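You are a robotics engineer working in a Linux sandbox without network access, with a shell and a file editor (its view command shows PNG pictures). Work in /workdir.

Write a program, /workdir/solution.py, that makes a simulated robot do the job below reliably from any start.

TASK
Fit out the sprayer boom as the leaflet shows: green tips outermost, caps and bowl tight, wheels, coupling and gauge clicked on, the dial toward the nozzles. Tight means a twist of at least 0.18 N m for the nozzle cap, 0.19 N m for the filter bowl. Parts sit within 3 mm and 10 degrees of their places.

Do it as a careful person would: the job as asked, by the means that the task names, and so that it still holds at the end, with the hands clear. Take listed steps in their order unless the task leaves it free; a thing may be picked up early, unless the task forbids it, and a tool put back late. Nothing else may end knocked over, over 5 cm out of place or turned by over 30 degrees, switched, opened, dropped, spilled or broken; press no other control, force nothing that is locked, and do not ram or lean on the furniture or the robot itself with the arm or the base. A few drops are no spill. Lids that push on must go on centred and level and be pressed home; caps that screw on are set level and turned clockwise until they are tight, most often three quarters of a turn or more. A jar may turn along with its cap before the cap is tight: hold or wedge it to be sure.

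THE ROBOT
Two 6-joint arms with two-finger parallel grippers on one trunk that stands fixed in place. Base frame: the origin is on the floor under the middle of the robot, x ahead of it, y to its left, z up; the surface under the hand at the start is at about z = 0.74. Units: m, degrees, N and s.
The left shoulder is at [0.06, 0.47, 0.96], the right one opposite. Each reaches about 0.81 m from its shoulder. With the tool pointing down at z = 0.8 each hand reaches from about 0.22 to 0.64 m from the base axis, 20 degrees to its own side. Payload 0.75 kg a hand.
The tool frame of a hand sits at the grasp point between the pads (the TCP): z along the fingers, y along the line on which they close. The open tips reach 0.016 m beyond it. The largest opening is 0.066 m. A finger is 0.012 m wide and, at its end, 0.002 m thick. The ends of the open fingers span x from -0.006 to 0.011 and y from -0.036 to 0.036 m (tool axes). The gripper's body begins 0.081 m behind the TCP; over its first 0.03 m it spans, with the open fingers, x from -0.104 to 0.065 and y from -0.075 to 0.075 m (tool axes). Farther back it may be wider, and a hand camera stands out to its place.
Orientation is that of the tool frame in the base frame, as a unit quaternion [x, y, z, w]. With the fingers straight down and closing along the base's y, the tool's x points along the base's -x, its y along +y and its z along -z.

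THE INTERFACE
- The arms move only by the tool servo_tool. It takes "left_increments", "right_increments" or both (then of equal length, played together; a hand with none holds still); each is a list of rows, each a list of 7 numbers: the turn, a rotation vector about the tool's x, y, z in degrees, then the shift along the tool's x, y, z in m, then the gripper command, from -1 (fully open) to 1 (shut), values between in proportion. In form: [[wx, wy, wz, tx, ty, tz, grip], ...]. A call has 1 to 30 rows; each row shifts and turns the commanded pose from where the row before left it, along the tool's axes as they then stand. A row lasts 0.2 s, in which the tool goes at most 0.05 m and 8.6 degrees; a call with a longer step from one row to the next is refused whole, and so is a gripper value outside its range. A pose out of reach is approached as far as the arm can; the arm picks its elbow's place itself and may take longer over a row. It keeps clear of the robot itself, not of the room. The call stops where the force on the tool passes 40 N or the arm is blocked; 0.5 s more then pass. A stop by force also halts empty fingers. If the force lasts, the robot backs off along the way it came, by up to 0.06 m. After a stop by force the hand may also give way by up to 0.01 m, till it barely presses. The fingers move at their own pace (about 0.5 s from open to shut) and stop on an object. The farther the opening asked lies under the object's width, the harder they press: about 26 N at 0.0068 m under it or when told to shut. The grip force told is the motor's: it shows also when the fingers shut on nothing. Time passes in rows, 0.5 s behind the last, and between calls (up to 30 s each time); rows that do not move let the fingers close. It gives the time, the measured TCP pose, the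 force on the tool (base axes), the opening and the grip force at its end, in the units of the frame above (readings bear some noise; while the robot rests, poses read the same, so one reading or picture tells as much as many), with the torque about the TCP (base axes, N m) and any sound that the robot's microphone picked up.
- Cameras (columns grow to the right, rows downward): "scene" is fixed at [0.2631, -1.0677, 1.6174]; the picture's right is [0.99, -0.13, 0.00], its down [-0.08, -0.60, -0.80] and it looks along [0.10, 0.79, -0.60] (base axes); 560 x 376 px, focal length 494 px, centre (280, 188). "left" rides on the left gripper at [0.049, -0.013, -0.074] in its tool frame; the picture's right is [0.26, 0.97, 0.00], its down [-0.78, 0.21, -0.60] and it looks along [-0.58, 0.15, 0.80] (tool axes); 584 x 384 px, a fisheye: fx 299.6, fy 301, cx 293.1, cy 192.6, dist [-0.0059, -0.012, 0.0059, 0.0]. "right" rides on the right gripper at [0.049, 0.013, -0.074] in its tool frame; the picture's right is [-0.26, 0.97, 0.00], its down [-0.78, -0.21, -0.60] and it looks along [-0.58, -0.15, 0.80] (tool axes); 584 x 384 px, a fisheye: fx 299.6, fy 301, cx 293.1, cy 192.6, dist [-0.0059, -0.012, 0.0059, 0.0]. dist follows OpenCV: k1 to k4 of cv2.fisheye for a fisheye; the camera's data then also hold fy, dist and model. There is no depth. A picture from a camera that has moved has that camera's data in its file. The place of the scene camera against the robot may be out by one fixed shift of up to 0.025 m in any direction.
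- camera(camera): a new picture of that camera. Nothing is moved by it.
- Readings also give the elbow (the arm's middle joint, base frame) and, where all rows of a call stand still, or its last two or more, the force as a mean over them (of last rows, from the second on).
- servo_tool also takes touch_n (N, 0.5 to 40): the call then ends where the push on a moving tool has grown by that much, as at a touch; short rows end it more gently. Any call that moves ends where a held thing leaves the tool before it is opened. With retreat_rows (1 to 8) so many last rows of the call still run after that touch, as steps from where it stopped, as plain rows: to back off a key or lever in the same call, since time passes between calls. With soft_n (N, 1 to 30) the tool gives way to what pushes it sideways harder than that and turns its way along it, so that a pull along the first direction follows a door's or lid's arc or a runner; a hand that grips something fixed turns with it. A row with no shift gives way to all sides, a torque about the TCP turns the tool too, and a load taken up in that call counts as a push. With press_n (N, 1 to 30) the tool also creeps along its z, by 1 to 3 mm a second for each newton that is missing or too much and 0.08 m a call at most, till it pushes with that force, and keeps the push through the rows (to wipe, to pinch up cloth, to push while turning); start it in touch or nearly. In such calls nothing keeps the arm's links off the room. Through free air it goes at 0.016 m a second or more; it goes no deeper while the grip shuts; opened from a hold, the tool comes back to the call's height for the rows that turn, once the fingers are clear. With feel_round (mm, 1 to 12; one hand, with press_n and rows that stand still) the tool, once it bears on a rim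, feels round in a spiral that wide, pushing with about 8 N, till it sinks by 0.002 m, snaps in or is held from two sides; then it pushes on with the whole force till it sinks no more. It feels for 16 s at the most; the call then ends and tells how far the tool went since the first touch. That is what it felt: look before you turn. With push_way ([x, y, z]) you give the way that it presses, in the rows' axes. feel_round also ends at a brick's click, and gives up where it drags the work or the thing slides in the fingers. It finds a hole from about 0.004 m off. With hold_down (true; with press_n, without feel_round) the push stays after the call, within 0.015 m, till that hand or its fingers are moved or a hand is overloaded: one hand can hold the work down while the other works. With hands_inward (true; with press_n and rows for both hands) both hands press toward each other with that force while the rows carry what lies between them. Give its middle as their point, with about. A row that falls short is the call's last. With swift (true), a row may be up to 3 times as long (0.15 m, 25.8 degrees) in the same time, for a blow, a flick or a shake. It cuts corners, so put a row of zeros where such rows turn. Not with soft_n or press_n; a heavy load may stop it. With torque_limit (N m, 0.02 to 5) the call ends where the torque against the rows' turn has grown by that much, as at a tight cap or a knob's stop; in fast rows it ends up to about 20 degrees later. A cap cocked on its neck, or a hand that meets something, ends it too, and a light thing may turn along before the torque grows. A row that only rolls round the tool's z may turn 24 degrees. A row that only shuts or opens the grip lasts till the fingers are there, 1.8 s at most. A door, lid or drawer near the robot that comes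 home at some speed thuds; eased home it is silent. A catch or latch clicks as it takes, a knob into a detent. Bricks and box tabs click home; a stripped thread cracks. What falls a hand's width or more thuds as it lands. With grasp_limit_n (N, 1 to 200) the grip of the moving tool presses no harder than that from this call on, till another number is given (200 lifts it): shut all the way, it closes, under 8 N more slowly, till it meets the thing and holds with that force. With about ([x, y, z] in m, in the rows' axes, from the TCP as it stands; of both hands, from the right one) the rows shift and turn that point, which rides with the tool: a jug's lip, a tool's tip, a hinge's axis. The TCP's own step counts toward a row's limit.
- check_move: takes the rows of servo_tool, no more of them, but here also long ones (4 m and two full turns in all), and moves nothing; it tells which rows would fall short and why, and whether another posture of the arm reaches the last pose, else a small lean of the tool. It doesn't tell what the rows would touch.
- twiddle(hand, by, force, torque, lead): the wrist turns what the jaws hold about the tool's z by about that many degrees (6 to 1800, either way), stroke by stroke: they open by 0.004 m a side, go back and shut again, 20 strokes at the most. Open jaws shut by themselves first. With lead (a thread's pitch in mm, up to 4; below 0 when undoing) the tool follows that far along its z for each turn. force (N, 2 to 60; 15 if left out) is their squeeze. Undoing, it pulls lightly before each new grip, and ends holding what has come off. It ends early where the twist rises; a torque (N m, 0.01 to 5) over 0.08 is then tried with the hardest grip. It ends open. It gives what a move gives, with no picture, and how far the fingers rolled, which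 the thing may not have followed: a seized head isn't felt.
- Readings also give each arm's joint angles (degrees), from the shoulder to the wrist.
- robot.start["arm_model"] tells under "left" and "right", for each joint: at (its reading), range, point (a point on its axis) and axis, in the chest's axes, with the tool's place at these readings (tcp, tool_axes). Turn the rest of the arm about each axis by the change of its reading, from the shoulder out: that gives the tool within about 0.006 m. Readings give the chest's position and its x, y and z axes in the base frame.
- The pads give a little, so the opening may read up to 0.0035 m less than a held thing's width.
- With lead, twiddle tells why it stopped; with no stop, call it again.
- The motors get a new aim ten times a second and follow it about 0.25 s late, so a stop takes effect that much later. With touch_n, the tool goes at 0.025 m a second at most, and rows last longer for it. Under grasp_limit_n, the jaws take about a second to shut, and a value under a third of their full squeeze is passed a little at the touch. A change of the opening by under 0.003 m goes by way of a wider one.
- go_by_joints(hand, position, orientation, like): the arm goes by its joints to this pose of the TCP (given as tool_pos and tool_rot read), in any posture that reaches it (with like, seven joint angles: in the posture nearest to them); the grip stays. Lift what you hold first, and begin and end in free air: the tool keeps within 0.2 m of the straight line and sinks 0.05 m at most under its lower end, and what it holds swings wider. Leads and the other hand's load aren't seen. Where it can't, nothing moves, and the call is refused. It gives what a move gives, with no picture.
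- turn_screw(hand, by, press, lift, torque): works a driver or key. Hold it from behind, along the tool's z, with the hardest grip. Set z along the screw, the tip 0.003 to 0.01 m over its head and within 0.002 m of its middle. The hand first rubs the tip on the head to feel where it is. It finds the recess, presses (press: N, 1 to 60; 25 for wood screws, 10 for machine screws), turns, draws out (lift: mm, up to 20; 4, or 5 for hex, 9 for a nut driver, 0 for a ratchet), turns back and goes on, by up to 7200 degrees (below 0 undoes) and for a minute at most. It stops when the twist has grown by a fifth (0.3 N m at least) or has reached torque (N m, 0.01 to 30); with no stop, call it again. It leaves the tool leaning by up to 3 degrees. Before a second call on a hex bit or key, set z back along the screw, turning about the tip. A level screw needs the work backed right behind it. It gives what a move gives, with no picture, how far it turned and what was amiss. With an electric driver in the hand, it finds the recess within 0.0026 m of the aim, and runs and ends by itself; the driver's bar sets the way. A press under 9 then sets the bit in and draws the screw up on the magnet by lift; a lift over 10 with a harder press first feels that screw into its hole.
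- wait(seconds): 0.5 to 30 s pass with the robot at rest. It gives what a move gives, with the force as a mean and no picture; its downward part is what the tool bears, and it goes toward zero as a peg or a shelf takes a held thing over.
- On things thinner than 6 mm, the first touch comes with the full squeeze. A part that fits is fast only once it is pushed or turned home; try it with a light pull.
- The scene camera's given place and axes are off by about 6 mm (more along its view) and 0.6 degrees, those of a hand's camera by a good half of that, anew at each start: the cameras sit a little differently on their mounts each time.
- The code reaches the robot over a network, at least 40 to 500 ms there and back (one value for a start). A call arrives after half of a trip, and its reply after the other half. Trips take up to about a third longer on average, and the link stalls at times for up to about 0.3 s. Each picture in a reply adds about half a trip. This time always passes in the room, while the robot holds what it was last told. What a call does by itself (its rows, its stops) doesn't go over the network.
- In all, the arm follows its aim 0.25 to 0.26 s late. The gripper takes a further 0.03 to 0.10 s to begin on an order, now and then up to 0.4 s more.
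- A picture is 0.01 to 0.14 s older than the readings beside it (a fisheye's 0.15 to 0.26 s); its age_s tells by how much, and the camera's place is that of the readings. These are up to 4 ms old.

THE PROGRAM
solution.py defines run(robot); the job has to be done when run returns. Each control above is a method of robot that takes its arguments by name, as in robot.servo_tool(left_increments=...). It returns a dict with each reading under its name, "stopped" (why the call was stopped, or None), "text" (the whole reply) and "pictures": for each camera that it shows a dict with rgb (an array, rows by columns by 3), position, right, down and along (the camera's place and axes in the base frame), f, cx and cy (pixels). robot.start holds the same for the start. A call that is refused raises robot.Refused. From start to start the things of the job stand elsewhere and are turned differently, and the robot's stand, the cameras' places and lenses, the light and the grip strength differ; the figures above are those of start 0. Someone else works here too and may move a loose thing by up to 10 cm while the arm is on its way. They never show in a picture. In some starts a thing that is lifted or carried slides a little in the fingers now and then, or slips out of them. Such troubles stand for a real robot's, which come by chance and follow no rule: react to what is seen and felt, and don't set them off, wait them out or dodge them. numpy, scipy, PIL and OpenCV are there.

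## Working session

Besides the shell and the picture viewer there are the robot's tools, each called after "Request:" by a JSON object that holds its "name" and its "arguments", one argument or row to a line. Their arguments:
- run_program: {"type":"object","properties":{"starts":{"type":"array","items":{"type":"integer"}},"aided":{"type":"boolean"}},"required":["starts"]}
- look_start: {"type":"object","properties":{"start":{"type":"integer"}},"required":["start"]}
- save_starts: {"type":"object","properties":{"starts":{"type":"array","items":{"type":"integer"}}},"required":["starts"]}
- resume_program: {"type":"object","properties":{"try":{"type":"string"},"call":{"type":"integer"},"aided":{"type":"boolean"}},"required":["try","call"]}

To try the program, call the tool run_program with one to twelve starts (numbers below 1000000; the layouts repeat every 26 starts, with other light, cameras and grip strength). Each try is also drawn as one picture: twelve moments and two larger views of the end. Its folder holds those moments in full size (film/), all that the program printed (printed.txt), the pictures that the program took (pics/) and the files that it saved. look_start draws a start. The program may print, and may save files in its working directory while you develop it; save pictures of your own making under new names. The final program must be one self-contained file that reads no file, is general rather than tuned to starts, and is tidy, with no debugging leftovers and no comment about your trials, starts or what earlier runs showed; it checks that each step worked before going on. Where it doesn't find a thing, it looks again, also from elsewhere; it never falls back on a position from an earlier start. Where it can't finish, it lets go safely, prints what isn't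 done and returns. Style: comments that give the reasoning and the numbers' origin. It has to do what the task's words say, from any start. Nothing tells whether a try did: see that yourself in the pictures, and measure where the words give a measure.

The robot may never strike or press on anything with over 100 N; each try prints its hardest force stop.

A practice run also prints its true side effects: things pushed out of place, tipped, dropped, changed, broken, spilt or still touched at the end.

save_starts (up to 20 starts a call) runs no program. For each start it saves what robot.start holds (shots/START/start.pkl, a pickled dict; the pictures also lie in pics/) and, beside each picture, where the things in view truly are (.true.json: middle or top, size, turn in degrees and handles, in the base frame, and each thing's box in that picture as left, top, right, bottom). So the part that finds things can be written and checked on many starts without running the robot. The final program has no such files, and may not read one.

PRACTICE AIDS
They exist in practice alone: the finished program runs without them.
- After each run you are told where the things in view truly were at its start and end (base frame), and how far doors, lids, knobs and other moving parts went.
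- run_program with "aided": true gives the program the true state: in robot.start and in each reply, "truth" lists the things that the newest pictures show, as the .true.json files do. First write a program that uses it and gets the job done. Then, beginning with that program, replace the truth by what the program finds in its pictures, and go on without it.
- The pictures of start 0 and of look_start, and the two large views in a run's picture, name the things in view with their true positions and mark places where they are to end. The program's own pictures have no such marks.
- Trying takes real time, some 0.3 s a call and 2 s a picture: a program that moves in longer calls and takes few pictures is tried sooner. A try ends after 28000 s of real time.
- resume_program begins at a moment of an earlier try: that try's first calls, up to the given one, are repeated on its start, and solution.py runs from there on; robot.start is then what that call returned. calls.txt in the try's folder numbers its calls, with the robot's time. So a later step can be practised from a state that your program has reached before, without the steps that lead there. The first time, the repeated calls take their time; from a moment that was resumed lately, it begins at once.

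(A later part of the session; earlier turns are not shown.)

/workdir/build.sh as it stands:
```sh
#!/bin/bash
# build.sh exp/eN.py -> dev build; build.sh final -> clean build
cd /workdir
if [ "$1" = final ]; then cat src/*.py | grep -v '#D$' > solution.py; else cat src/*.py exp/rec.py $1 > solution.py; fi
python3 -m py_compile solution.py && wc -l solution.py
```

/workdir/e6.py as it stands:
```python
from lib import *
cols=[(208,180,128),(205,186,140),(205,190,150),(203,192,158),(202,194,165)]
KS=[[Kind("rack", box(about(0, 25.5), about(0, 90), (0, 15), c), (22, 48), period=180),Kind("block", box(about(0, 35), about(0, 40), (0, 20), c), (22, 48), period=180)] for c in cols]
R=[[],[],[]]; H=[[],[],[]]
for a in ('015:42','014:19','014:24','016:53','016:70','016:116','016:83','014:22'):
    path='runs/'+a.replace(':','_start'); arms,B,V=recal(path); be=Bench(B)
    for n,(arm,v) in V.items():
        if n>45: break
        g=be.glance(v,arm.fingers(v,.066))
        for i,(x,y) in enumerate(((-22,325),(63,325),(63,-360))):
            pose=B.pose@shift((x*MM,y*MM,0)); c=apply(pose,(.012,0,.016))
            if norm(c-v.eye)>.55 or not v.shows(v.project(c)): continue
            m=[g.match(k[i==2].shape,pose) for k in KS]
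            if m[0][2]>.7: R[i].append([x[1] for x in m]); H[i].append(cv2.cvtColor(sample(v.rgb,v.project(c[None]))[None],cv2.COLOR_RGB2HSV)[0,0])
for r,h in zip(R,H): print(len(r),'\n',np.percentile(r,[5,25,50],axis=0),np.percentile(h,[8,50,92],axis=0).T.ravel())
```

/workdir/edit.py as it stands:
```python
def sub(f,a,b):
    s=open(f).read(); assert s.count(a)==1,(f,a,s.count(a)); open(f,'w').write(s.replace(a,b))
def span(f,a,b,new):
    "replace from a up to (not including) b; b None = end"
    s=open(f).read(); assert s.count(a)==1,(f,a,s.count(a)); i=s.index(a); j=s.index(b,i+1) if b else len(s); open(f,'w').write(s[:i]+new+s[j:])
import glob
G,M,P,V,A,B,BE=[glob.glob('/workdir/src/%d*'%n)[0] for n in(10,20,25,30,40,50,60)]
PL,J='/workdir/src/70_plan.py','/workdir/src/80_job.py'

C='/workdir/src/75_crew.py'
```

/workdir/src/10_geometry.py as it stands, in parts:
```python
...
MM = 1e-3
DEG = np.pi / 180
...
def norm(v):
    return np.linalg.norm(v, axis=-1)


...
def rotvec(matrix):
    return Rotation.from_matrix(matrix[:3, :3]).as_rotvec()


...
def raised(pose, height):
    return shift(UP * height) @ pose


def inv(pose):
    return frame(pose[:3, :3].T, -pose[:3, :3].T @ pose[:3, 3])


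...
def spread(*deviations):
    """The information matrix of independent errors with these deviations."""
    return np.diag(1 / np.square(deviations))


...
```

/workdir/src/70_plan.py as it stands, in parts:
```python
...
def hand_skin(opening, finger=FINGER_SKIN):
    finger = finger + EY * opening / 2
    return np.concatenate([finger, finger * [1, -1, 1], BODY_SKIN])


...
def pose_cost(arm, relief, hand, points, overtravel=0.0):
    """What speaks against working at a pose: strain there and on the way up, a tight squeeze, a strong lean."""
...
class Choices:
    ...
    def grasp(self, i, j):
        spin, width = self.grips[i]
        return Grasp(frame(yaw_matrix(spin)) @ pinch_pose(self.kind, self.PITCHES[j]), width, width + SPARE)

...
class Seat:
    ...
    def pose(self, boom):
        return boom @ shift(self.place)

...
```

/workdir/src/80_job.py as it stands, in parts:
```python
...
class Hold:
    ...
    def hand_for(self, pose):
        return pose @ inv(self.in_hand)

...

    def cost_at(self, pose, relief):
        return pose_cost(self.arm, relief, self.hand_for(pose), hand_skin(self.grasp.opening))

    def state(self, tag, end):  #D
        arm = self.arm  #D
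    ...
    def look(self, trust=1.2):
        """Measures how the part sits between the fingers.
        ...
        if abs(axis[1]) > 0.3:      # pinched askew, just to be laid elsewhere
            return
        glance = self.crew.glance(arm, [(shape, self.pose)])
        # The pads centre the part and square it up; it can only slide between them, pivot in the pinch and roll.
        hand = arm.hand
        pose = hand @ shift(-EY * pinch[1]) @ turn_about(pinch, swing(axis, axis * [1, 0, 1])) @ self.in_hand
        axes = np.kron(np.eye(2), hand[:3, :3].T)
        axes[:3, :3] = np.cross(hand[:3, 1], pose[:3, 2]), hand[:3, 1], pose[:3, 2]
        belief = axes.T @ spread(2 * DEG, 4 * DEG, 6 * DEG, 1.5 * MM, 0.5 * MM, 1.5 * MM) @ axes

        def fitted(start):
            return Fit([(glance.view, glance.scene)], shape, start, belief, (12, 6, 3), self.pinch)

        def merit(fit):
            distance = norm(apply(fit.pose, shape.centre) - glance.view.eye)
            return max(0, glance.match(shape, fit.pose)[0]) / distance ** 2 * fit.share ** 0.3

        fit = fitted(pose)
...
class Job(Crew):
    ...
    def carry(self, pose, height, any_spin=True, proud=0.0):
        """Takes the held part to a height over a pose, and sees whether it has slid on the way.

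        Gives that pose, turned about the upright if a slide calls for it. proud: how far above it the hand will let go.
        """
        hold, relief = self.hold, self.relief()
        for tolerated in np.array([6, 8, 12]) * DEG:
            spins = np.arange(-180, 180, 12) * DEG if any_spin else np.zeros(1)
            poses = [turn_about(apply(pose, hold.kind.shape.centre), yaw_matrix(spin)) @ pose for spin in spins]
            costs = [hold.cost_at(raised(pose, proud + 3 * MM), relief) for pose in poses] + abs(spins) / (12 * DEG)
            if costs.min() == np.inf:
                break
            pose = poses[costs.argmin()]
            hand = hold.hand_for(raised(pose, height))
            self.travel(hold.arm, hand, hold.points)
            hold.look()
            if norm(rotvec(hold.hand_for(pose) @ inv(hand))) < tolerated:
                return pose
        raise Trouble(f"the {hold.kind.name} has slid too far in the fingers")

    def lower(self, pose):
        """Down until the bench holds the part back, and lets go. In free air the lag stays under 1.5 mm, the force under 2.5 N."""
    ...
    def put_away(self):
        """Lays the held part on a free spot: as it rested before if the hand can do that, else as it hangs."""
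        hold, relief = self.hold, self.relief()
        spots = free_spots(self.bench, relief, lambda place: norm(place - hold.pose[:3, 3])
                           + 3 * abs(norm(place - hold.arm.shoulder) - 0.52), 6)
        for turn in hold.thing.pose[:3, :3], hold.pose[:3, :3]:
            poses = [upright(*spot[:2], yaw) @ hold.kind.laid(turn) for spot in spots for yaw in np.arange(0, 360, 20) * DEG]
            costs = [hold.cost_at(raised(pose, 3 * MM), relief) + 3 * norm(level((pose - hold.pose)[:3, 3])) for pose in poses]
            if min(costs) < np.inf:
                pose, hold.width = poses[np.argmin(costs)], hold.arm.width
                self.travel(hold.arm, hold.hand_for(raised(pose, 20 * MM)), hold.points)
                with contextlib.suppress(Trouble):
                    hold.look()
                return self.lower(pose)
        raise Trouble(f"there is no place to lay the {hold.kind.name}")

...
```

```bash
cd /workdir && export OMP_NUM_THREADS=1 && cat > ed12.py <<'EOF'
from edit import *
sub(J,'''        belief = axes.T @ spread(2 * DEG, 4 * DEG, 6 * DEG, 1.5 * MM, 0.5 * MM, 1.5 * MM) @ axes
''','''        roll = (6 if self.kind.period else 0.1) * DEG       # a round part's does not show, and must not drift
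        belief = axes.T @ spread(2 * DEG, 4 * DEG, roll, 1.5 * MM, 0.5 * MM, 1.5 * MM) @ axes
''')
sub(J,'''    def cost_at(self, pose, relief):
        return pose_cost(self.arm, relief, self.hand_for(pose), hand_skin(self.grasp.opening))
''','''    def cost_at(self, pose, relief):
        """What speaks against letting the part go at a pose. The last 3 mm it can drop."""
        return pose_cost(self.arm, relief, self.hand_for(raised(pose, 3 * MM)), hand_skin(self.grasp.opening))
''')
sub(J,"costs = [hold.cost_at(raised(pose, proud + 3 * MM), relief) for pose in poses]","costs = [hold.cost_at(raised(pose, proud), relief) for pose in poses]")
sub(J,'''            if norm(rotvec(hold.hand_for(pose) @ inv(hand))) < tolerated:
                return pose
''','''            slide = norm(rotvec(hold.hand_for(pose) @ inv(hand)))
            if slide < tolerated and hold.cost_at(raised(pose, proud), relief) < np.inf:
                return pose
''')
sub(J,"costs = [hold.cost_at(raised(pose, 3 * MM), relief) + 3","costs = [hold.cost_at(pose, relief) + 3")
sub(J,'''                    hold.look()
                return self.lower(pose)
''','''                    hold.look()
                if hold.cost_at(pose, relief) < np.inf:
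                    return self.lower(pose)
''')
EOF
python3 ed12.py && grep -n "cost_at" src/*.py && cat src/60_bench.py
```

```text
src/80_job.py:29:    def cost_at(self, pose, relief):
src/80_job.py:330:            costs = [hold.cost_at(raised(pose, proud), relief) for pose in poses] + abs(spins) / (12 * DEG)
src/80_job.py:338:            if slide < tolerated and hold.cost_at(raised(pose, proud), relief) < np.inf:
src/80_job.py:364:            costs = [hold.cost_at(pose, relief) + 3 * norm(level((pose - hold.pose)[:3, 3])) for pose in poses]
src/80_job.py:370:                if hold.cost_at(pose, relief) < np.inf:


# ---------------------------------------------------------------- finding the loose things

def looks(rgb):
    """Colours as points whose distance tells how unlike they look; 1 and more is wholly unlike.

    A strong colour keeps its hue through shade and gloss, a grey has only its brightness.
    """
    rgb = np.minimum(rgb, 255)
    chroma = tone(rgb)[..., 1:]
    strength = norm(chroma)[..., None]
    bright = 1.3 * (rgb.mean(-1, keepdims=True) / TABLE[0] - 1)
    return np.concatenate([bright / (1 + 4 * strength ** 2), chroma / np.hypot(strength, 0.7)], -1)


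def unlike(a, b):
    return np.minimum(norm(a - b), 1)


class Glance:
    """A view, set against what it should show: the bare bench and a scene of known things."""

    DISC = np.array([p for p in grid(*[np.linspace(-1, 1, 21)] * 2) if norm(p) < 1])

    def __init__(self, view, scene):
        self.view, self.scene = view, scene
        self.depth, self.colour = view.render(scene)
        self.looks = looks(view.rgb)
        self.strange = unlike(self.looks, looks(self.colour))
        self.covered = np.zeros(self.depth.shape, np.uint8)

    def cover(self, shape, pose):
        """Marks what a known thing explains."""
        if self.view.shows(self.view.project(apply(pose, shape.centre)), -150):
            cv2.fillConvexPoly(self.covered, cv2.convexHull(np.int32(self.view.project(apply(pose, shape.points)))), 1)

    def blobs(self, hue):
        """The middle of each unexplained patch of a hue, or of dark; the largest first."""
        tint, saturation, value = cv2.split(cv2.cvtColor(self.view.rgb, cv2.COLOR_RGB2HSV))
        if hue is None:
            mask, explained = (value < 0.58 * TABLE[0]) & (saturation < 0.4), np.isfinite(self.depth)
        else:
            mask = ((tint - hue[0]) % 360 < hue[1] - hue[0]) & (saturation > 0.22) & (value > 40)
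            explained = abs(self.colour[..., 0] - self.colour[..., 2]) > 20
        explained = cv2.dilate(self.covered | explained, np.ones((11, 11)))
        mask = cv2.morphologyEx(np.uint8(mask & (explained == 0)), cv2.MORPH_OPEN, np.ones((3, 3)))
        _, _, stats, middles = cv2.connectedComponentsWithStats(mask)
        areas = stats[:, cv2.CC_STAT_AREA]
        return [middles[i] for i in np.argsort(-areas) if i > 0 and areas[i] > 20]

    def match(self, shape, pose, wander=0):
        """How well a thing would explain the picture, if shifted over the bench by up to some steps.

        Gives the area explained, that as a share of what it could explain, the share of it in sight, and the pose.
        """
        view, centre = self.view, apply(pose, shape.centre)
        middle, size = view.project(centre), 1.1 * view.focal[0] * shape.radius / norm(centre - view.eye)
        pixels = middle + size * self.DISC
        depth, colour = view.expect(pixels, [(shape, pose)])
        inside = np.isfinite(depth)
        steps = 0.12 * size * grid(*[np.arange(-wander, wander + 1)] * 2)
        pixels, own = pixels[inside] + steps[:, None], looks(colour[inside])
        in_sight = (sample(np.minimum(self.depth, 9), pixels) > depth[inside]) & view.shows(pixels)
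        gain = ((sample(self.strange, pixels) - unlike(sample(self.looks, pixels), own)) * in_sight).sum(1)
        best = gain.argmax()
        moved = shift(view.on_level(middle + steps[best], centre[2]) - centre) @ pose
        return (gain[best] * (0.11 * shape.radius) ** 2, gain[best] / (unlike(own, 0) @ in_sight[best] + 1),
                in_sight[best].sum() / max(1, inside.sum()), moved)


class Thing:
    """A loose thing, where it was last seen."""

    def __init__(self, kind, pose):
        self.kind, self.pose = kind, pose
        self.eyes, self.credit, self.merit, self.doubt = [], 0, 0, np.inf

    @property
    def centre(self):
        return apply(self.pose, self.kind.shape.centre)

    @property
    def solid(self):
        return self.kind.shape, self.pose

    @property
    def standing(self):
        return self.pose[2, 2] > 0.97

    @property
    def sure(self):
        """Seen at the same place from two directions, as no chance likeness would be."""
        ways = unit(np.array(self.eyes) - self.centre)
        return self.credit > 1 and (ways @ ways.T).min() < np.cos(10 * DEG)

    def contains(self, point):
        point, corners = apply(inv(self.pose), point), self.kind.shape.points
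        return ((point > corners.min(0) - 2 * MM) & (point < corners.max(0) + 2 * MM)).all(-1).any()

    def clashes(self, other):
        """Whether the two would fill the same room. Parts may stand in the racks' holes."""
        if self.kind.grips or other.kind.grips:
            return self.contains(other.centre) or other.contains(self.centre)
        return self.contains(0.8 * apply(other.pose, other.kind.shape.points) + 0.2 * other.centre)

    def seen(self, view, fit):
        self.eyes.append(view.eye)
        self.credit, self.merit = min(self.credit + 1, 4), max(self.merit, fit.merit)
        # A part is best placed by a near view; a rack, of which that shows only a piece, by the fullest.
        doubt = norm(view.eye - self.centre) / (fit.in_sight * fit.share) ** 2 if self.kind.grips else -fit.merit
        if doubt < self.doubt:
            self.pose, self.doubt = fit.pose, doubt


class Bench:
    """What lies about on the bench."""

    KINDS = RACK, BLOCK, STRAINER, GREEN_TIP, RED_TIP, CAP, SCREEN, BOWL, WHEEL, GAUGE, COUPLING
    XS, YS = (-0.23, 0.32), (-0.6, 0.6)     # its top round the boom, as far back as a hand gets
    SIGHT = 0.55                            # beyond this a tip is under 11 px across
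    GROUNDS = 0, 10 * MM, RACK.height, BLOCK.height
    NEARBY = np.array([EX, -EX, EY, -EY]) * 2 * MM

    def __init__(self, boom):
        self.boom, self.things, self.fitted = boom, [], {}     # fitted: the part on each seat
        self.leaflet, self.leaflet_edges = [], 0
        self.letdowns = []      # hand poses at which a grasp came to nothing
        self.bumps = []         # places that looked bare, but where something was in the way

    def holds(self, points, margin=0.0):
        x, y, _ = apply(inv(self.boom.pose), points).T
        return (x > self.XS[0] + margin) & (x < self.XS[1] - margin) & (y > self.YS[0] + margin) & (y < self.YS[1] - margin)

    def ground(self, point):
        """The height of what a thing at this point stands on."""
        for thing in self.things:
            if not thing.kind.grips and thing.contains([*point[:2], TABLE_Z]):
                return TABLE_Z + thing.kind.height
        return TABLE_Z + 10 * MM * self.boom.near(point, 0)

    def fixtures(self):
        return [(BOOM, self.boom.pose), *self.leaflet, *(thing.solid for thing in self.fitted.values())]

    def loose(self, but=None):
        return [thing.solid for thing in self.things if thing is not but]

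    def find_leaflet(self, view, fingers):
        others, (x, y) = [fingers, *self.fixtures()], self.boom.pose[:2, 3]
        pose = likeliest(LEAFLET, view, others, x + np.arange(0.12, 0.33, 0.01), y + np.arange(-0.3, 0.3, 0.015),
                         np.arange(-20, 21, 5) * DEG)
        fit = Fit([(view, others)], LEAFLET, pose, spread(0.5 * DEG, 0.5 * DEG, 4 * DEG, 12 * MM, 12 * MM, 2 * MM), (12, 6, 3))
        if fit.share > 0.5 and fit.count > max(35, self.leaflet_edges):
            self.leaflet, self.leaflet_edges = [(LEAFLET, fit.pose)], fit.count

    def balance(self, view, fingers):
        """Scales the view's colours so that the bench is TABLE."""
        pixels = grid(np.arange(6, 584, 12.0), np.arange(6, 384, 12.0))
        pixels = pixels[view.shows(pixels) & self.holds(view.on_level(pixels, TABLE_Z))]
        bare = np.isinf(view.expect(pixels, [fingers, *self.fixtures(), *self.loose()])[0])
        if bare.sum() > 10:
            view.rgb = view.rgb * np.float32(TABLE / np.median(sample(view.rgb, pixels[bare]), 0))

    def glance(self, view, fingers):
        self.balance(view, fingers)
        return Glance(view, [fingers, *self.fixtures()])

    def weigh(self, kind, pose, glance, but=None, reaches=(5, 3)):
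        """Fits a resting thing to a glance; the fit also tells how well the picture bears it out."""
        tilt = 0.5 * DEG if abs(pose[2, 2]) > 0.99 else 5 * DEG
        belief = spread(tilt, tilt, 20 * DEG, 10 * MM, 10 * MM, 1.2 * MM)
        reaches = reaches if kind.grips else (20, 10, *reaches)     # a large thing's first guess is cruder
        fit = Fit([(glance.view, glance.scene + self.loose(but))], kind.shape, pose, belief, reaches)
        fit.area, fit.likeness, fit.in_sight, _ = glance.match(kind.shape, fit.pose)
        # Parts that are there give about 0.6 of their edges and 0.5 of their colours, the plain racks 0.75 of their edges.
        fit.good = fit.share > (0.35 if kind.grips else 0.55) and fit.share + fit.likeness > 0.75 and fit.in_sight > 0.4
        fit.kind, fit.merit = kind, fit.area * fit.share
        return fit

    def guesses(self, glance, pixel, kinds, lying):
        """Area explained, kind and pose of the likeliest things, standing or also lying, round a pixel."""
        found = []
        for kind in kinds:
            for rest, height in itertools.product(kind.rests if lying else kind.rests[:1], self.GROUNDS):
                ground = TABLE_Z + height
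                place = glance.view.on_level(pixel, ground + apply(rest, kind.shape.centre)[2])
                under = [self.ground(place + step) for step in self.NEARBY] if kind.grips else [TABLE_Z]
                if np.isclose(ground, under).any():
                    matches = [glance.match(kind.shape, upright(*place[:2], yaw, ground) @ rest, 4)
                               for yaw in kind.yaws(rest, 22 * DEG)]
                    found += [(area, kind, pose) for area, likeness, _, pose
                              in sorted(matches, key=lambda match: -match[0])[:2] if likeness > 0.15]
        found.sort(key=lambda guess: -guess[0])
        return [guess for guess in found[:8] if guess[0] > 0.6 * found[0][0]]

    def examine(self, thing, aslant, close):
        """Tells from two glances how a thing rests, and places it by the close one; forgets it if it is gone.

        From one side alone, a lying part can have the outline of a standing one.
        """
        verdicts = []
        for _, kind, pose in self.guesses(aslant, aslant.view.project(thing.centre), [thing.kind], True):
            first = self.weigh(kind, pose, aslant, thing)
            second = max((self.weigh(kind, start, close, thing, (8, 5, 3)) for start in
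                          (first.pose, close.match(kind.shape, first.pose, round(60 * MM / kind.shape.radius))[3])),
                         key=lambda fit: fit.share + fit.likeness)
            note('      guess', round(np.arccos(first.pose[2, 2]) / DEG), round((first.pose[2, 3] - TABLE_Z) / MM), [(round(f.area * 1e6), round(f.share, 2), round(f.likeness, 2)) for f in (first, second)], (second.pose - first.pose)[:3, 3] / MM, round(norm(rotvec(second.pose @ inv(first.pose))) / DEG))  #D
            if second.good or first.good and second.share > (0.25 if second.likeness > 0.1 else 0.33):
                apart = norm(apply(first.pose, kind.shape.centre) - apply(second.pose, kind.shape.centre))
                bent = angle_between(first.pose[:3, 2], second.pose[:3, 2])
                likely = 1 + 0.08 * (pose[2, 2] > 0.99) - (apart / (25 * MM)) ** 2 - (bent / (45 * DEG)) ** 2
                verdicts.append(((first.area + second.area) * (first.share + second.share) ** 0.3 * likely, second))
        if verdicts:
            fit = max(verdicts, key=lambda verdict: verdict[0])[1]
            spin = rotvec(inv(thing.pose) @ fit.pose)[2]    # of the turns that look alike, keep the nearest
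            fit.pose, thing.doubt = fit.pose @ frame(yaw_matrix(wrap(spin, thing.kind.period or 1e-6) - spin)), np.inf
            thing.seen(close.view, fit)
        else:
            self.things.remove(thing)

    def seated(self, seat, glances):
        """The pose at which some glances show a part on its seat, or None.

        A seat centres its part, so it takes two glances, and a clearly better fit, to show that one sits askew.
        """
        shape, home = seat.kind.shape, seat.pose(self.boom.pose)
        poses = [raised(home, height) @ frame(yaw_matrix(yaw))
                 for height in np.arange(0, seat.depth + 3 * MM, 3 * MM) for yaw in seat.kind.yaws(home, 15 * DEG)]
        poses.sort(key=lambda pose: -sum(glance.match(shape, pose)[0] for glance in glances))
        best = 0, None
        for pose, (play, credit) in itertools.product(poses[:4], ((0.5 * MM, 1.1), (3 * MM, 1))[:len(glances)]):
            fit = Fit([(glance.view, glance.scene + self.loose()) for glance in glances], shape, pose,
                      spread(*[play / (25 * MM)] * 2, 9 * DEG, play, play, 4 * MM), (10, 5, 3))
            area, likeness = np.mean([glance.match(shape, fit.pose)[:2] for glance in glances], 0)
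            note('      seated', round(fit.share, 2), round(likeness, 2), round(area * 1e6), (inv(home) @ fit.pose)[:3, 3] / MM, rotvec(inv(home) @ fit.pose) / DEG)  #D
            if fit.share > 0.27 and fit.share + likeness > 0.6 and credit * area * fit.share > best[0]:
                best = credit * area * fit.share, fit.pose
        return best[1]

    def notice(self, glance, lost=(), but=None):
        """Confirms or doubts the known things that a glance should show, and adds new ones.

        If some kinds are lost, it looks only for those, and also for ones that have fallen over.
        """
        view = glance.view
        for thing in self.things:
            pixel, distance = view.project(thing.centre), norm(thing.centre - view.eye)
            if thing is not but and distance < self.SIGHT and view.shows(pixel):
                _, likeness, in_sight, pose = glance.match(*thing.solid, 3)
                fit = self.weigh(thing.kind, pose, glance, thing) if likeness > 0.15 else None
                if fit and fit.good:
                    thing.seen(view, fit)
                elif (likeness < 0.15 and glance.match(*thing.solid)[2] > 0.8
                      and view.expect(pixel[None], self.loose(thing))[0][0] > distance):
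                    thing.credit -= 1
            if thing.kind.grips or not lost:
                glance.cover(*thing.solid)
        things = sorted((thing for thing in self.things if thing.credit > 0), key=lambda thing: thing is not but)
        self.things = [thing for i, thing in enumerate(things)      # two guesses may have closed in on one thing
                       if all(norm(other.centre - thing.centre) > 6 * MM for other in things[:i])]
        kinds = lost or self.KINDS
        for hue in dict.fromkeys(kind.hue for kind in kinds):
            for pixel in glance.blobs(hue):
                place = view.on_level(pixel, TABLE_Z + 30 * MM)
                column, row = pixel.round().astype(int)
                if (self.holds(place) and not glance.covered[row, column]
                        and norm(place - view.eye) < min(self.SIGHT, glance.depth[row, column] + 15 * MM)):
                    guesses = self.guesses(glance, pixel, [kind for kind in kinds if kind.hue == hue], bool(lost))
                    fits = [fit for _, kind, pose in guesses for fit in [self.weigh(kind, pose, glance)] if fit.good]
                    if fits:
                        self._add(max(fits, key=lambda fit: fit.merit), glance)

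    def _add(self, fit, glance):
        """Two things cannot share a place: the one that explains more of a picture stays.

        What is sure gives way only to a part of another kind.
        """
        new = Thing(fit.kind, fit.pose)
        new.seen(glance.view, fit)
        rivals = [old for old in self.things if old.clashes(new)]
        stays = any(old.merit >= new.merit or old.sure and (old.kind is new.kind or not new.kind.grips) for old in rivals)
        if self.holds(new.centre) and not stays:
            self.things = [old for old in self.things if old not in rivals] + [new]
            glance.cover(*new.solid)
```

```bash
cd /workdir && ./build.sh exp/e6.py && python3 lint.py
```

```text
2295 solution.py
unknown attrs ['_replace', 'as_matrix', 'as_rotvec', 'camera', 'cost', 'default_rng', 'end', 'equations', 'format_exc', 'from_matrix', 'from_quat', 'from_rotvec', 'normal', 'process_time', 'servo_tool', 'simplices', 'time', 'x']
unused ['__getattr__']
```

Request:
{"name": "run_program", "arguments": {
  "starts": [142,143,144,145,146,147,148,149,150,151,152,153]
}}

```text
start 142: the program ran to its end; ended at 2342 s after 1037 calls; force stops 0; side effects: none; picture: runs/018_start142/film.png
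truly, at the start (base frame, m): nozzle strainer middle [0.401, 0.369, 0.754], turned 145.0 degrees; green spray tip middle [0.584, 0.018, 0.748], turned -91.0 degrees; nozzle strainer middle [0.637, 0.02, 0.754], turned 3.0 degrees; red spray tip middle [0.601, 0.186, 0.751], turned 110.0 degrees; nozzle strainer middle [0.352, 0.06, 0.754], turned -157.0 degrees; red spray tip middle [0.487, -0.008, 0.761], turned -152.0 degrees; nozzle strainer middle [0.601, 0.111, 0.754], turned -169.0 degrees; green spray tip middle [0.393, 0.304, 0.751], turned -58.0 degrees; filter screen middle [0.629, -0.242, 0.766], turned -154.0 degrees; nozzle cap middle [0.373, 0.17, 0.749], turned -167.0 degrees; nozzle cap middle [0.639, 0.39, 0.749], turned 178.0 degrees; nozzle cap middle [0.333, -0.027, 0.749], turned -172.0 degrees; nozzle cap middle [0.319, -0.128, 0.749], turned -112.0 degrees; filter bowl middle [0.58, -0.357, 0.77], turned -78.0 degrees; valve wheel middle [0.356, -0.227, 0.75], turned -38.0 degrees; valve wheel middle [0.323, -0.388, 0.75], turned 143.0 degrees
truly, at the end (base frame, m): green spray tip middle [0.435, -0.229, 0.823], turned 177.0 degrees; red spray tip middle [0.435, -0.129, 0.823], turned 105.0 degrees; red spray tip middle [0.435, -0.03, 0.823], turned 37.0 degrees; green spray tip middle [0.435, 0.07, 0.823], turned -120.0 degrees; nozzle cap middle [0.435, 0.07, 0.813], turned -124.0 degrees; nozzle cap middle [0.435, -0.23, 0.813], turned 105.0 degrees; nozzle cap middle [0.435, -0.03, 0.813], turned -86.0 degrees; nozzle cap middle [0.435, -0.13, 0.813], turned 34.0 degrees; filter bowl middle [0.519, -0.038, 0.819], turned 32.0 degrees; valve wheel middle [0.478, 0.02, 0.809], turned -96.0 degrees; valve wheel middle [0.478, -0.18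, 0.809], turned 23.0 degrees; pressure gauge middle [0.519, -0.112, 0.829], turned -90.0 degrees; hose coupling middle [0.519, 0.085, 0.815], turned 38.0 degrees; gauge block middle [0.535, -0.44, 0.75], turned -90.0 degrees
Setback: the strainer is no longer where it was.
The boom is fitted out.

start 143: the program ran to its end; ended at 1704 s after 872 calls; force stops 0; side effects: none; picture: runs/018_start143/film.png
truly, at the start (base frame, m): nozzle strainer middle [0.654, 0.452, 0.754], turned 138.0 degrees; green spray tip middle [0.289, 0.503, 0.751], turned -103.0 degrees; nozzle strainer middle [0.373, 0.431, 0.754], turned 145.0 degrees; red spray tip middle [0.372, 0.491, 0.751], turned 0.0 degrees; nozzle strainer middle [0.498, 0.273, 0.754], turned -31.0 degrees; red spray tip middle [0.473, -0.007, 0.761], turned 75.0 degrees; nozzle strainer middle [0.629, 0.142, 0.754], turned -152.0 degrees; green spray tip middle [0.386, 0.325, 0.751], turned -63.0 degrees; filter screen middle [0.334, -0.039, 0.766], turned -34.0 degrees; nozzle cap middle [0.332, 0.326, 0.749], turned 103.0 degrees; nozzle cap middle [0.331, 0.088, 0.749], turned 168.0 degrees; nozzle cap middle [0.313, 0.225, 0.749], turned 13.0 degrees; nozzle cap middle [0.619, 0.243, 0.749], turned 179.0 degrees; filter bowl middle [0.627, -0.218, 0.77], turned -106.0 degrees; valve wheel middle [0.448, -0.196, 0.75], turned 169.0 degrees; valve wheel middle [0.294, -0.152, 0.75], turned 55.0 degrees
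truly, at the end (base frame, m): green spray tip middle [0.435, -0.08, 0.823], turned -62.0 degrees; nozzle cap middle [0.435, 0.22, 0.813], turned -54.0 degrees; nozzle cap middle [0.435, 0.12, 0.813], turned 60.0 degrees; nozzle cap middle [0.435, 0.02, 0.813], turned 108.0 degrees; nozzle cap middle [0.435, -0.08, 0.813], turned 104.0 degrees; filter bowl middle [0.519, 0.112, 0.819], turned -141.0 degrees; valve wheel middle [0.478, -0.03, 0.809], turned 147.0 degrees; valve wheel middle [0.478, 0.17, 0.809], turned 0.0 degrees; pressure gauge middle [0.519, 0.038, 0.829], turned -90.0 degrees; hose coupling middle [0.519, 0.235, 0.815], turned -42.0 degrees; tip block middle [0.45, 0.395, 0.747], turned -90.0 degrees; strainer block middle [0.535, 0.395, 0.748], turned -90.0 degrees
Setback: the gauge is no longer where it was.
The boom is fitted out.

start 144: the program ran to its end; ended at 1990 s after 877 calls; force stops 0; side effects: none; picture: runs/018_start144/film.png
truly, at the start (base frame, m): nozzle strainer middle [0.539, 0.518, 0.754], turned 176.0 degrees; green spray tip middle [0.375, 0.476, 0.751], turned 16.0 degrees; nozzle strainer middle [0.716, 0.283, 0.754], turned -144.0 degrees; red spray tip middle [0.366, 0.244, 0.751], turned 1.0 degrees; nozzle strainer middle [0.359, 0.069, 0.754], turned -150.0 degrees; red spray tip middle [0.63, 0.352, 0.751], turned 84.0 degrees; nozzle strainer middle [0.324, 0.024, 0.754], turned 130.0 degrees; green spray tip middle [0.554, 0.467, 0.751], turned -148.0 degrees; filter screen middle [0.647, 0.144, 0.766], turned -107.0 degrees; nozzle cap middle [0.432, 0.503, 0.749], turned 56.0 degrees; nozzle cap middle [0.598, 0.285, 0.749], turned -5.0 degrees; nozzle cap middle [0.375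, 0.302, 0.749], turned 52.0 degrees; nozzle cap middle [0.297, 0.222, 0.749], turned -20.0 degrees; filter bowl middle [0.705, -0.362, 0.77], turned -49.0 degrees; valve wheel middle [0.607, -0.226, 0.75], turned -19.0 degrees; valve wheel middle [0.338, -0.31, 0.75], turned 179.0 degrees
truly, at the end (base frame, m): green spray tip middle [0.435, -0.13, 0.823], turned -3.0 degrees; red spray tip middle [0.435, 0.07, 0.823], turned -134.0 degrees; red spray tip middle [0.435, -0.03, 0.823], turned 4.0 degrees; green spray tip middle [0.435, 0.17, 0.823], turned -156.0 degrees; nozzle cap middle [0.435, 0.07, 0.813], turned -67.0 degrees; nozzle cap middle [0.435, -0.03, 0.813], turned 56.0 degrees; nozzle cap middle [0.435, 0.17, 0.813], turned 113.0 degrees; nozzle cap middle [0.435, -0.13, 0.813], turned 103.0 degrees; filter bowl middle [0.519, 0.062, 0.819], turned -120.0 degrees; valve wheel middle [0.478, 0.12, 0.809], turned -60.0 degrees; valve wheel middle [0.478, -0.08, 0.809], turned -121.0 degrees; pressure gauge middle [0.519, -0.012, 0.829], turned -91.0 degrees; hose coupling middle [0.519, 0.185, 0.815], turned -55.0 degrees; tip block middle [0.45, 0.345, 0.747], turned -90.0 degrees; gauge block middle [0.535, -0.34, 0.75], turned -90.0 degrees; strainer block middle [0.535, 0.345, 0.748], turned -90.0 degrees
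Setback: the strainer is no longer where it was.
The boom is fitted out.

start 145: the program ran to its end; ended at 2082 s after 948 calls; force stops 0; side effects: none; picture: runs/018_start145/film.png
truly, at the start (base frame, m): nozzle strainer middle [0.302, 0.438, 0.754], turned -33.0 degrees; green spray tip middle [0.375, 0.192, 0.751], turned 144.0 degrees; nozzle strainer middle [0.475, 0.438, 0.754], turned -72.0 degrees; red spray tip middle [0.325, 0.172, 0.751], turned -159.0 degrees; nozzle strainer middle [0.304, 0.011, 0.754], turned 21.0 degrees; red spray tip middle [0.525, 0.376, 0.751], turned 150.0 degrees; nozzle strainer middle [0.313, -0.068, 0.754], turned 95.0 degrees; green spray tip middle [0.705, 0.14, 0.751], turned 26.0 degrees; filter screen middle [0.314, -0.423, 0.766], turned 83.0 degrees; nozzle cap middle [0.357, 0.327, 0.749], turned 141.0 degrees; nozzle cap middle [0.332, 0.257, 0.749], turned 35.0 degrees; nozzle cap middle [0.344, 0.113, 0.749], turned 105.0 degrees; nozzle cap middle [0.616, 0.159, 0.749], turned -6.0 degrees; filter bowl middle [0.341, -0.279, 0.77], turned -127.0 degrees; valve wheel middle [0.315, -0.146, 0.75], turned -179.0 degrees; valve wheel middle [0.384, -0.17, 0.75], turned -18.0 degrees
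truly, at the end (base frame, m): red spray tip middle [0.435, -0.129, 0.823], turned -99.0 degrees; red spray tip middle [0.435, -0.03, 0.823], turned 28.0 degrees; green spray tip middle [0.436, -0.23, 0.823], turned -22.0 degrees; nozzle cap middle [0.435, -0.13, 0.813], turned -64.0 degrees; nozzle cap middle [0.435, -0.23, 0.813], turned -88.0 degrees; nozzle cap middle [0.435, 0.07, 0.813], turned -45.0 degrees; nozzle cap middle [0.435, -0.03, 0.813], turned 123.0 degrees; filter bowl middle [0.519, -0.038, 0.819], turned -60.0 degrees; valve wheel middle [0.478, 0.02, 0.809], turned 84.0 degrees; valve wheel middle [0.478, -0.18, 0.809], turned -24.0 degrees; pressure gauge middle [0.519, -0.112, 0.829], turned -91.0 degrees; hose coupling middle [0.519, 0.085, 0.815], turned -18.0 degrees; gauge block middle [0.535, -0.44, 0.75], turned -90.0 degrees; tip block middle [0.45, 0.245, 0.747], turned -90.0 degrees
Setback: the red tip is not in the hand as it should be.
Setback: the red tip is no longer where it was.
Setback: the coupling is no longer where it was.
Setback: the coupling is no longer where it was.
The boom is fitted out.

start 146: the program ran to its end; ended at 2014 s after 907 calls; force stops 0; side effects: none; picture: runs/018_start146/film.png
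truly, at the start (base frame, m): nozzle strainer middle [0.661, 0.155, 0.754], turned 93.0 degrees; green spray tip middle [0.6, 0.148, 0.751], turned -61.0 degrees; nozzle strainer middle [0.32, 0.135, 0.754], turned -90.0 degrees; red spray tip middle [0.472, -0.005, 0.761], turned -25.0 degrees; nozzle strainer middle [0.339, 0.215, 0.754], turned 178.0 degrees; red spray tip middle [0.538, 0.423, 0.751], turned 93.0 degrees; nozzle strainer middle [0.56, 0.08, 0.754], turned 21.0 degrees; green spray tip middle [0.39, 0.224, 0.751], turned -22.0 degrees; filter screen middle [0.337, -0.446, 0.766], turned 164.0 degrees; nozzle cap middle [0.489, 0.384, 0.749], turned -63.0 degrees; nozzle cap middle [0.371, 0.306, 0.749], turned -159.0 degrees; nozzle cap middle [0.319, 0.054, 0.749], turned -180.0 degrees; nozzle cap middle [0.339, -0.157, 0.749], turned 66.0 degrees; filter bowl middle [0.444, -0.387, 0.77], turned -1.0 degrees; valve wheel middle [0.607, -0.056, 0.75], turned 109.0 degrees; valve wheel middle [0.616, -0.183, 0.75], turned -84.0 degrees
truly, at the end (base frame, m): green spray tip middle [0.436, -0.23, 0.823], turned -62.0 degrees; red spray tip middle [0.435, -0.03, 0.823], turned -134.0 degrees; red spray tip middle [0.435, -0.13, 0.823], turned 91.0 degrees; nozzle cap middle [0.435, 0.07, 0.813], turned -54.0 degrees; nozzle cap middle [0.435, -0.23, 0.813], turned 103.0 degrees; nozzle cap middle [0.435, -0.13, 0.813], turned 19.0 degrees; nozzle cap middle [0.435, -0.03, 0.813], turned 174.0 degrees; filter bowl middle [0.519, -0.038, 0.819], turned 106.0 degrees; valve wheel middle [0.478, -0.18, 0.809], turned -12.0 degrees; valve wheel middle [0.478, 0.02, 0.809], turned -108.0 degrees; pressure gauge middle [0.519, -0.112, 0.829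], turned -90.0 degrees; hose coupling middle [0.519, 0.085, 0.815], turned 100.0 degrees; gauge block middle [0.535, -0.44, 0.75], turned -90.0 degrees; tip block middle [0.45, 0.245, 0.747], turned -90.0 degrees
Setback: the red tip is no longer where it was.
The boom is fitted out.

start 147: the program ran to its end; ended at 1849 s after 879 calls; force stops 0; side effects: none; picture: runs/018_start147/film.png
truly, at the start (base frame, m): nozzle strainer middle [0.383, 0.434, 0.754], turned -110.0 degrees; green spray tip middle [0.285, 0.524, 0.751], turned -53.0 degrees; nozzle strainer middle [0.38, 0.571, 0.754], turned -12.0 degrees; red spray tip middle [0.31, 0.19, 0.751], turned 84.0 degrees; nozzle strainer middle [0.323, 0.395, 0.754], turned 87.0 degrees; red spray tip middle [0.404, 0.266, 0.761], turned -128.0 degrees; nozzle strainer middle [0.566, 0.264, 0.754], turned -3.0 degrees; green spray tip middle [0.308, 0.243, 0.751], turned 149.0 degrees; filter screen middle [0.311, -0.023, 0.766], turned 11.0 degrees; nozzle cap middle [0.327, 0.446, 0.749], turned -69.0 degrees; nozzle cap middle [0.382, 0.624, 0.749], turned -35.0 degrees; nozzle cap middle [0.625, 0.254, 0.749], turned 94.0 degrees; nozzle cap middle [0.606, 0.166, 0.749], turned -50.0 degrees; filter bowl middle [0.326, 0.108, 0.77], turned 38.0 degrees; valve wheel middle [0.599, -0.032, 0.75], turned 168.0 degrees; valve wheel middle [0.389, -0.202, 0.75], turned -151.0 degrees
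truly, at the end (base frame, m): green spray tip middle [0.435, -0.03, 0.823], turned 133.0 degrees; red spray tip middle [0.435, 0.17, 0.823], turned 161.0 degrees; red spray tip middle [0.435, 0.07, 0.823], turned -127.0 degrees; green spray tip middle [0.435, 0.27, 0.823], turned 98.0 degrees; nozzle cap middle [0.435, 0.07, 0.813], turned 90.0 degrees; nozzle cap middle [0.435, 0.27, 0.813], turned 151.0 degrees; nozzle cap middle [0.435, 0.17, 0.813], turned -109.0 degrees; nozzle cap middle [0.435, -0.03, 0.813], turned 136.0 degrees; filter bowl middle [0.519, 0.162, 0.819], turned 39.0 degrees; valve wheel middle [0.478, 0.02, 0.809], turned -156.0 degrees; valve wheel middle [0.478, 0.22, 0.809], turned 71.0 degrees; pressure gauge middle [0.519, 0.088, 0.829], turned -90.0 degrees; hose coupling middle [0.519, 0.285, 0.816], turned -40.0 degrees; tip block middle [0.45, 0.445, 0.747], turned -90.0 degrees; strainer block middle [0.535, 0.445, 0.748], turned -90.0 degrees
Setback: the strainer is no longer where it was.
Setback: the gauge is no longer where it was.
Setback: the coupling is no longer where it was.
The boom is fitted out.

start 148: the program ran to its end; ended at 2133 s after 912 calls; force stops 0; side effects: none; picture: runs/018_start148/film.png
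truly, at the start (base frame, m): nozzle strainer middle [0.638, 0.204, 0.754], turned 4.0 degrees; green spray tip middle [0.277, -0.023, 0.751], turned -162.0 degrees; nozzle strainer middle [0.409, 0.314, 0.754], turned -49.0 degrees; red spray tip middle [0.486, 0.121, 0.748], turned 107.0 degrees; nozzle strainer middle [0.706, 0.246, 0.754], turned -157.0 degrees; red spray tip middle [0.622, 0.136, 0.751], turned 70.0 degrees; nozzle strainer middle [0.64, -0.029, 0.754], turned 75.0 degrees; green spray tip middle [0.586, -0.037, 0.751], turned 87.0 degrees; filter screen middle [0.584, -0.348, 0.766], turned 58.0 degrees; nozzle cap middle [0.285, 0.229, 0.749], turned 116.0 degrees; nozzle cap middle [0.308, 0.331, 0.749], turned 115.0 degrees; nozzle cap middle [0.31, -0.208, 0.749], turned -102.0 degrees; nozzle cap middle [0.488, 0.356, 0.749], turned 3.0 degrees; filter bowl middle [0.439, -0.561, 0.77], turned 149.0 degrees; valve wheel middle [0.346, -0.051, 0.75], turned -122.0 degrees; valve wheel middle [0.335, -0.332, 0.75], turned -36.0 degrees
truly, at the end (base frame, m): red spray tip middle [0.435, -0.18, 0.823], turned -81.0 degrees; red spray tip middle [0.435, -0.08, 0.823], turned 32.0 degrees; nozzle cap middle [0.435, -0.18, 0.813], turned -76.0 degrees; nozzle cap middle [0.435, -0.28, 0.813], turned -84.0 degrees; nozzle cap middle [0.435, -0.08, 0.813], turned 67.0 degrees; nozzle cap middle [0.435, 0.02, 0.813], turned 63.0 degrees; filter bowl middle [0.519, -0.088, 0.819], turned -124.0 degrees; valve wheel middle [0.478, -0.03, 0.809], turned 180.0 degrees; valve wheel middle [0.478, -0.23, 0.809], turned 36.0 degrees; pressure gauge middle [0.519, -0.162, 0.829], turned -91.0 degrees; hose coupling middle [0.519, 0.035, 0.815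], turned -101.0 degrees; gauge block middle [0.535, -0.49, 0.75], turned -90.0 degrees
Setback: the green tip is no longer where it was.
Setback: the right hand has met something.
Setback: the green tip is no longer where it was.
The boom is fitted out.

start 149: the program ran to its end; ended at 1483 s after 779 calls; force stops 0; side effects: none; picture: runs/018_start149/film.png
truly, at the start (base frame, m): nozzle strainer middle [0.367, 0.29, 0.754], turned 44.0 degrees; green spray tip middle [0.282, 0.36, 0.751], turned 70.0 degrees; nozzle strainer middle [0.631, 0.436, 0.754], turned 146.0 degrees; red spray tip middle [0.31, 0.483, 0.751], turned 40.0 degrees; nozzle strainer middle [0.622, 0.142, 0.754], turned -130.0 degrees; red spray tip middle [0.449, 0.588, 0.751], turned 58.0 degrees; nozzle strainer middle [0.586, 0.33, 0.754], turned 165.0 degrees; green spray tip middle [0.354, 0.188, 0.751], turned 96.0 degrees; filter screen middle [0.67, -0.23, 0.766], turned 133.0 degrees; nozzle cap middle [0.354, 0.36, 0.749], turned 145.0 degrees; nozzle cap middle [0.694, 0.473, 0.749], turned -117.0 degrees; nozzle cap middle [0.301, 0.224, 0.749], turned -94.0 degrees; nozzle cap middle [0.626, 0.218, 0.749], turned -47.0 degrees; filter bowl middle [0.397, -0.291, 0.77], turned -91.0 degrees; valve wheel middle [0.588, -0.083, 0.75], turned -15.0 degrees; valve wheel middle [0.312, 0.119, 0.75], turned 152.0 degrees
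truly, at the end (base frame, m): green spray tip middle [0.435, -0.03, 0.823], turned -62.0 degrees; red spray tip middle [0.435, 0.17, 0.823], turned 53.0 degrees; nozzle cap middle [0.435, 0.27, 0.813], turned -41.0 degrees; nozzle cap middle [0.435, -0.03, 0.813], turned -16.0 degrees; nozzle cap middle [0.435, 0.17, 0.813], turned -52.0 degrees; nozzle cap middle [0.435, 0.07, 0.813], turned 84.0 degrees; filter bowl middle [0.519, 0.162, 0.819], turned -146.0 degrees; valve wheel middle [0.478, 0.02, 0.809], turned 1.0 degrees; valve wheel middle [0.478, 0.22, 0.809], turned -168.0 degrees; pressure gauge middle [0.519, 0.088, 0.829], turned -90.0 degrees; hose coupling middle [0.519, 0.285, 0.815], turned 28.0 degrees; tip block middle [0.45, 0.445, 0.747], turned -90.0 degrees; strainer block middle [0.535, 0.445, 0.748], turned -90.0 degrees
The boom is fitted out.

start 150: the program ran to its end; ended at 1753 s after 894 calls; force stops 0; side effects: none; picture: runs/018_start150/film.png
truly, at the start (base frame, m): nozzle strainer middle [0.643, 0.403, 0.754], turned 177.0 degrees; green spray tip middle [0.405, 0.476, 0.751], turned 90.0 degrees; nozzle strainer middle [0.324, 0.358, 0.754], turned 52.0 degrees; red spray tip middle [0.32, 0.219, 0.751], turned 89.0 degrees; nozzle strainer middle [0.62, 0.156, 0.754], turned 110.0 degrees; red spray tip middle [0.393, 0.239, 0.751], turned -129.0 degrees; nozzle strainer middle [0.31, -0.013, 0.754], turned 159.0 degrees; green spray tip middle [0.615, 0.007, 0.751], turned 122.0 degrees; filter screen middle [0.375, -0.229, 0.766], turned 20.0 degrees; nozzle cap middle [0.38, 0.299, 0.749], turned 120.0 degrees; nozzle cap middle [0.365, 0.095, 0.749], turned -145.0 degrees; nozzle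 cap middle [0.618, 0.312, 0.749], turned 161.0 degrees; nozzle cap middle [0.317, 0.301, 0.749], turned 61.0 degrees; filter bowl middle [0.612, -0.175, 0.77], turned -152.0 degrees; valve wheel middle [0.355, -0.159, 0.75], turned -107.0 degrees; valve wheel middle [0.599, -0.414, 0.75], turned -83.0 degrees
truly, at the end (base frame, m): green spray tip middle [0.435, 0.17, 0.823], turned 80.0 degrees; red spray tip middle [0.435, -0.03, 0.823], turned 5.0 degrees; green spray tip middle [0.435, -0.13, 0.823], turned 95.0 degrees; nozzle cap middle [0.435, 0.17, 0.813], turned -47.0 degrees; nozzle cap middle [0.435, -0.03, 0.813], turned -108.0 degrees; nozzle cap middle [0.435, -0.13, 0.813], turned -85.0 degrees; filter bowl middle [0.519, 0.062, 0.819], turned 155.0 degrees; valve wheel middle [0.478, -0.08, 0.809], turned 60.0 degrees; pressure gauge middle [0.519, -0.012, 0.829], turned -90.0 degrees; hose coupling middle [0.519, 0.185, 0.815], turned -27.0 degrees; tip block middle [0.45, 0.345, 0.747], turned -90.0 degrees; strainer block middle [0.535, 0.345, 0.748], turned -90.0 degrees; gauge block middle [0.535, -0.34, 0.75], turned -90.0 degrees
The boom is fitted out.

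start 151: the program ran to its end; ended at 1742 s after 890 calls; force stops 0; side effects: none; picture: runs/018_start151/film.png
truly, at the start (base frame, m): nozzle strainer middle [0.353, 0.285, 0.754], turned -62.0 degrees; green spray tip middle [0.414, 0.268, 0.751], turned -142.0 degrees; nozzle strainer middle [0.307, 0.277, 0.754], turned 47.0 degrees; red spray tip middle [0.305, 0.06, 0.751], turned 63.0 degrees; nozzle strainer middle [0.624, 0.155, 0.754], turned -36.0 degrees; red spray tip middle [0.359, 0.232, 0.751], turned 155.0 degrees; nozzle strainer middle [0.379, 0.11, 0.754], turned 140.0 degrees; green spray tip middle [0.642, 0.481, 0.751], turned 38.0 degrees; filter screen middle [0.295, -0.265, 0.766], turned -159.0 degrees; nozzle cap middle [0.743, 0.308, 0.749], turned 21.0 degrees; nozzle cap middle [0.61, 0.27, 0.749], turned -43.0 degrees; nozzle cap middle [0.339, 0.172, 0.749], turned 142.0 degrees; nozzle cap middle [0.32, 0.405, 0.749], turned 50.0 degrees; filter bowl middle [0.304, -0.058, 0.77], turned -42.0 degrees; valve wheel middle [0.378, 0.004, 0.75], turned -59.0 degrees; valve wheel middle [0.33, -0.173, 0.75], turned 152.0 degrees
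truly, at the end (base frame, m): green spray tip middle [0.435, -0.129, 0.823], turned -140.0 degrees; red spray tip middle [0.435, 0.071, 0.823], turned 26.0 degrees; red spray tip middle [0.434, -0.03, 0.823], turned 79.0 degrees; green spray tip middle [0.435, 0.17, 0.823], turned 2.0 degrees; nozzle cap middle [0.435, -0.13, 0.813], turned -160.0 degrees; nozzle cap middle [0.435, -0.03, 0.813], turned 87.0 degrees; nozzle cap middle [0.435, 0.17, 0.813], turned -64.0 degrees; nozzle cap middle [0.435, 0.07, 0.813], turned -132.0 degrees; filter bowl middle [0.519, 0.062, 0.819], turned -93.0 degrees; valve wheel middle [0.478, 0.12, 0.809], turned -156.0 degrees; valve wheel middle [0.478, -0.08, 0.809], turned 83.0 degrees; pressure gauge middle [0.519, -0.012, 0.829], turned -91.0 degrees; hose coupling middle [0.519, 0.186, 0.815], turned 1.0 degrees; tip block middle [0.45, 0.345, 0.747], turned -90.0 degrees; strainer block middle [0.535, 0.345, 0.748], turned -90.0 degrees; gauge block middle [0.535, -0.34, 0.75], turned -90.0 degrees
The boom is fitted out.

start 152: the program ran to its end; ended at 1615 s after 833 calls; force stops 0; side effects: none; picture: runs/018_start152/film.png
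truly, at the start (base frame, m): nozzle strainer middle [0.323, 0.412, 0.754], turned 17.0 degrees; green spray tip middle [0.631, 0.157, 0.751], turned -149.0 degrees; nozzle strainer middle [0.362, 0.115, 0.754], turned 89.0 degrees; red spray tip middle [0.319, 0.451, 0.751], turned 176.0 degrees; nozzle strainer middle [0.631, 0.357, 0.754], turned -32.0 degrees; red spray tip middle [0.28, 0.218, 0.751], turned -16.0 degrees; nozzle strainer middle [0.488, 0.599, 0.754], turned -77.0 degrees; green spray tip middle [0.395, 0.596, 0.751], turned 168.0 degrees; filter screen middle [0.318, -0.196, 0.766], turned 93.0 degrees; nozzle cap middle [0.288, 0.521, 0.749], turned 3.0 degrees; nozzle cap middle [0.644, 0.54, 0.749], turned 34.0 degrees; nozzle cap middle [0.342, 0.307, 0.749], turned -131.0 degrees; nozzle cap middle [0.616, 0.24, 0.749], turned -168.0 degrees; filter bowl middle [0.65, -0.244, 0.77], turned -57.0 degrees; valve wheel middle [0.297, -0.003, 0.75], turned 67.0 degrees; valve wheel middle [0.617, 0.061, 0.75], turned 146.0 degrees
truly, at the end (base frame, m): green spray tip middle [0.435, -0.03, 0.823], turned -177.0 degrees; nozzle cap middle [0.435, -0.03, 0.813], turned -43.0 degrees; nozzle cap middle [0.435, 0.17, 0.813], turned 156.0 degrees; nozzle cap middle [0.435, 0.27, 0.813], turned -69.0 degrees; filter bowl middle [0.519, 0.162, 0.819], turned -91.0 degrees; valve wheel middle [0.478, 0.22, 0.809], turned -73.0 degrees; valve wheel middle [0.478, 0.02, 0.809], turned 109.0 degrees; pressure gauge middle [0.519, 0.088, 0.829], turned -90.0 degrees; hose coupling middle [0.519, 0.285, 0.815], turned -138.0 degrees; tip block middle [0.45, 0.445, 0.747], turned -90.0 degrees; strainer block middle [0.535, 0.445, 0.748], turned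 -90.0 degrees
The boom is fitted out.

start 153: the program ran to its end; ended at 1727 s after 883 calls; force stops 0; side effects: none; picture: runs/018_start153/film.png
truly, at the start (base frame, m): nozzle strainer middle [0.325, 0.39, 0.754], turned -120.0 degrees; green spray tip middle [0.332, 0.332, 0.751], turned -152.0 degrees; nozzle strainer middle [0.61, 0.201, 0.754], turned -117.0 degrees; red spray tip middle [0.378, 0.216, 0.751], turned 89.0 degrees; nozzle strainer middle [0.34, 0.107, 0.754], turned 74.0 degrees; red spray tip middle [0.301, 0.063, 0.751], turned -65.0 degrees; nozzle strainer middle [0.479, 0.461, 0.754], turned -171.0 degrees; green spray tip middle [0.382, 0.094, 0.751], turned 81.0 degrees; filter screen middle [0.48, -0.301, 0.766], turned 41.0 degrees; nozzle cap middle [0.332, 0.196, 0.749], turned -85.0 degrees; nozzle cap middle [0.324, 0.282, 0.749], turned -161.0 degrees; nozzle cap middle [0.611, 0.099, 0.749], turned -164.0 degrees; nozzle cap middle [0.333, -0.014, 0.749], turned 31.0 degrees; filter bowl middle [0.424, -0.489, 0.77], turned -22.0 degrees; valve wheel middle [0.344, -0.21, 0.75], turned 14.0 degrees; valve wheel middle [0.678, -0.192, 0.75], turned 117.0 degrees
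truly, at the end (base frame, m): red spray tip middle [0.435, -0.081, 0.823], turned -6.0 degrees; green spray tip middle [0.434, -0.18, 0.823], turned 36.0 degrees; nozzle cap middle [0.435, 0.02, 0.813], turned 164.0 degrees; nozzle cap middle [0.435, -0.08, 0.813], turned 65.0 degrees; nozzle cap middle [0.435, -0.18, 0.813], turned 101.0 degrees; nozzle cap middle [0.435, 0.12, 0.813], turned -136.0 degrees; filter bowl middle [0.519, 0.012, 0.819], turned -46.0 degrees; valve wheel middle [0.478, -0.13, 0.809], turned 1.0 degrees; valve wheel middle [0.478, 0.07, 0.809], turned 132.0 degrees; hose coupling middle [0.519, 0.135, 0.815], turned -87.0 degrees; gauge block middle [0.535, -0.39, 0.75], turned -90.0 degrees; tip block middle [0.45, 0.295, 0.747], turned -90.0 degrees
Setback: the green tip is no longer where it was.
The boom is fitted out.
```

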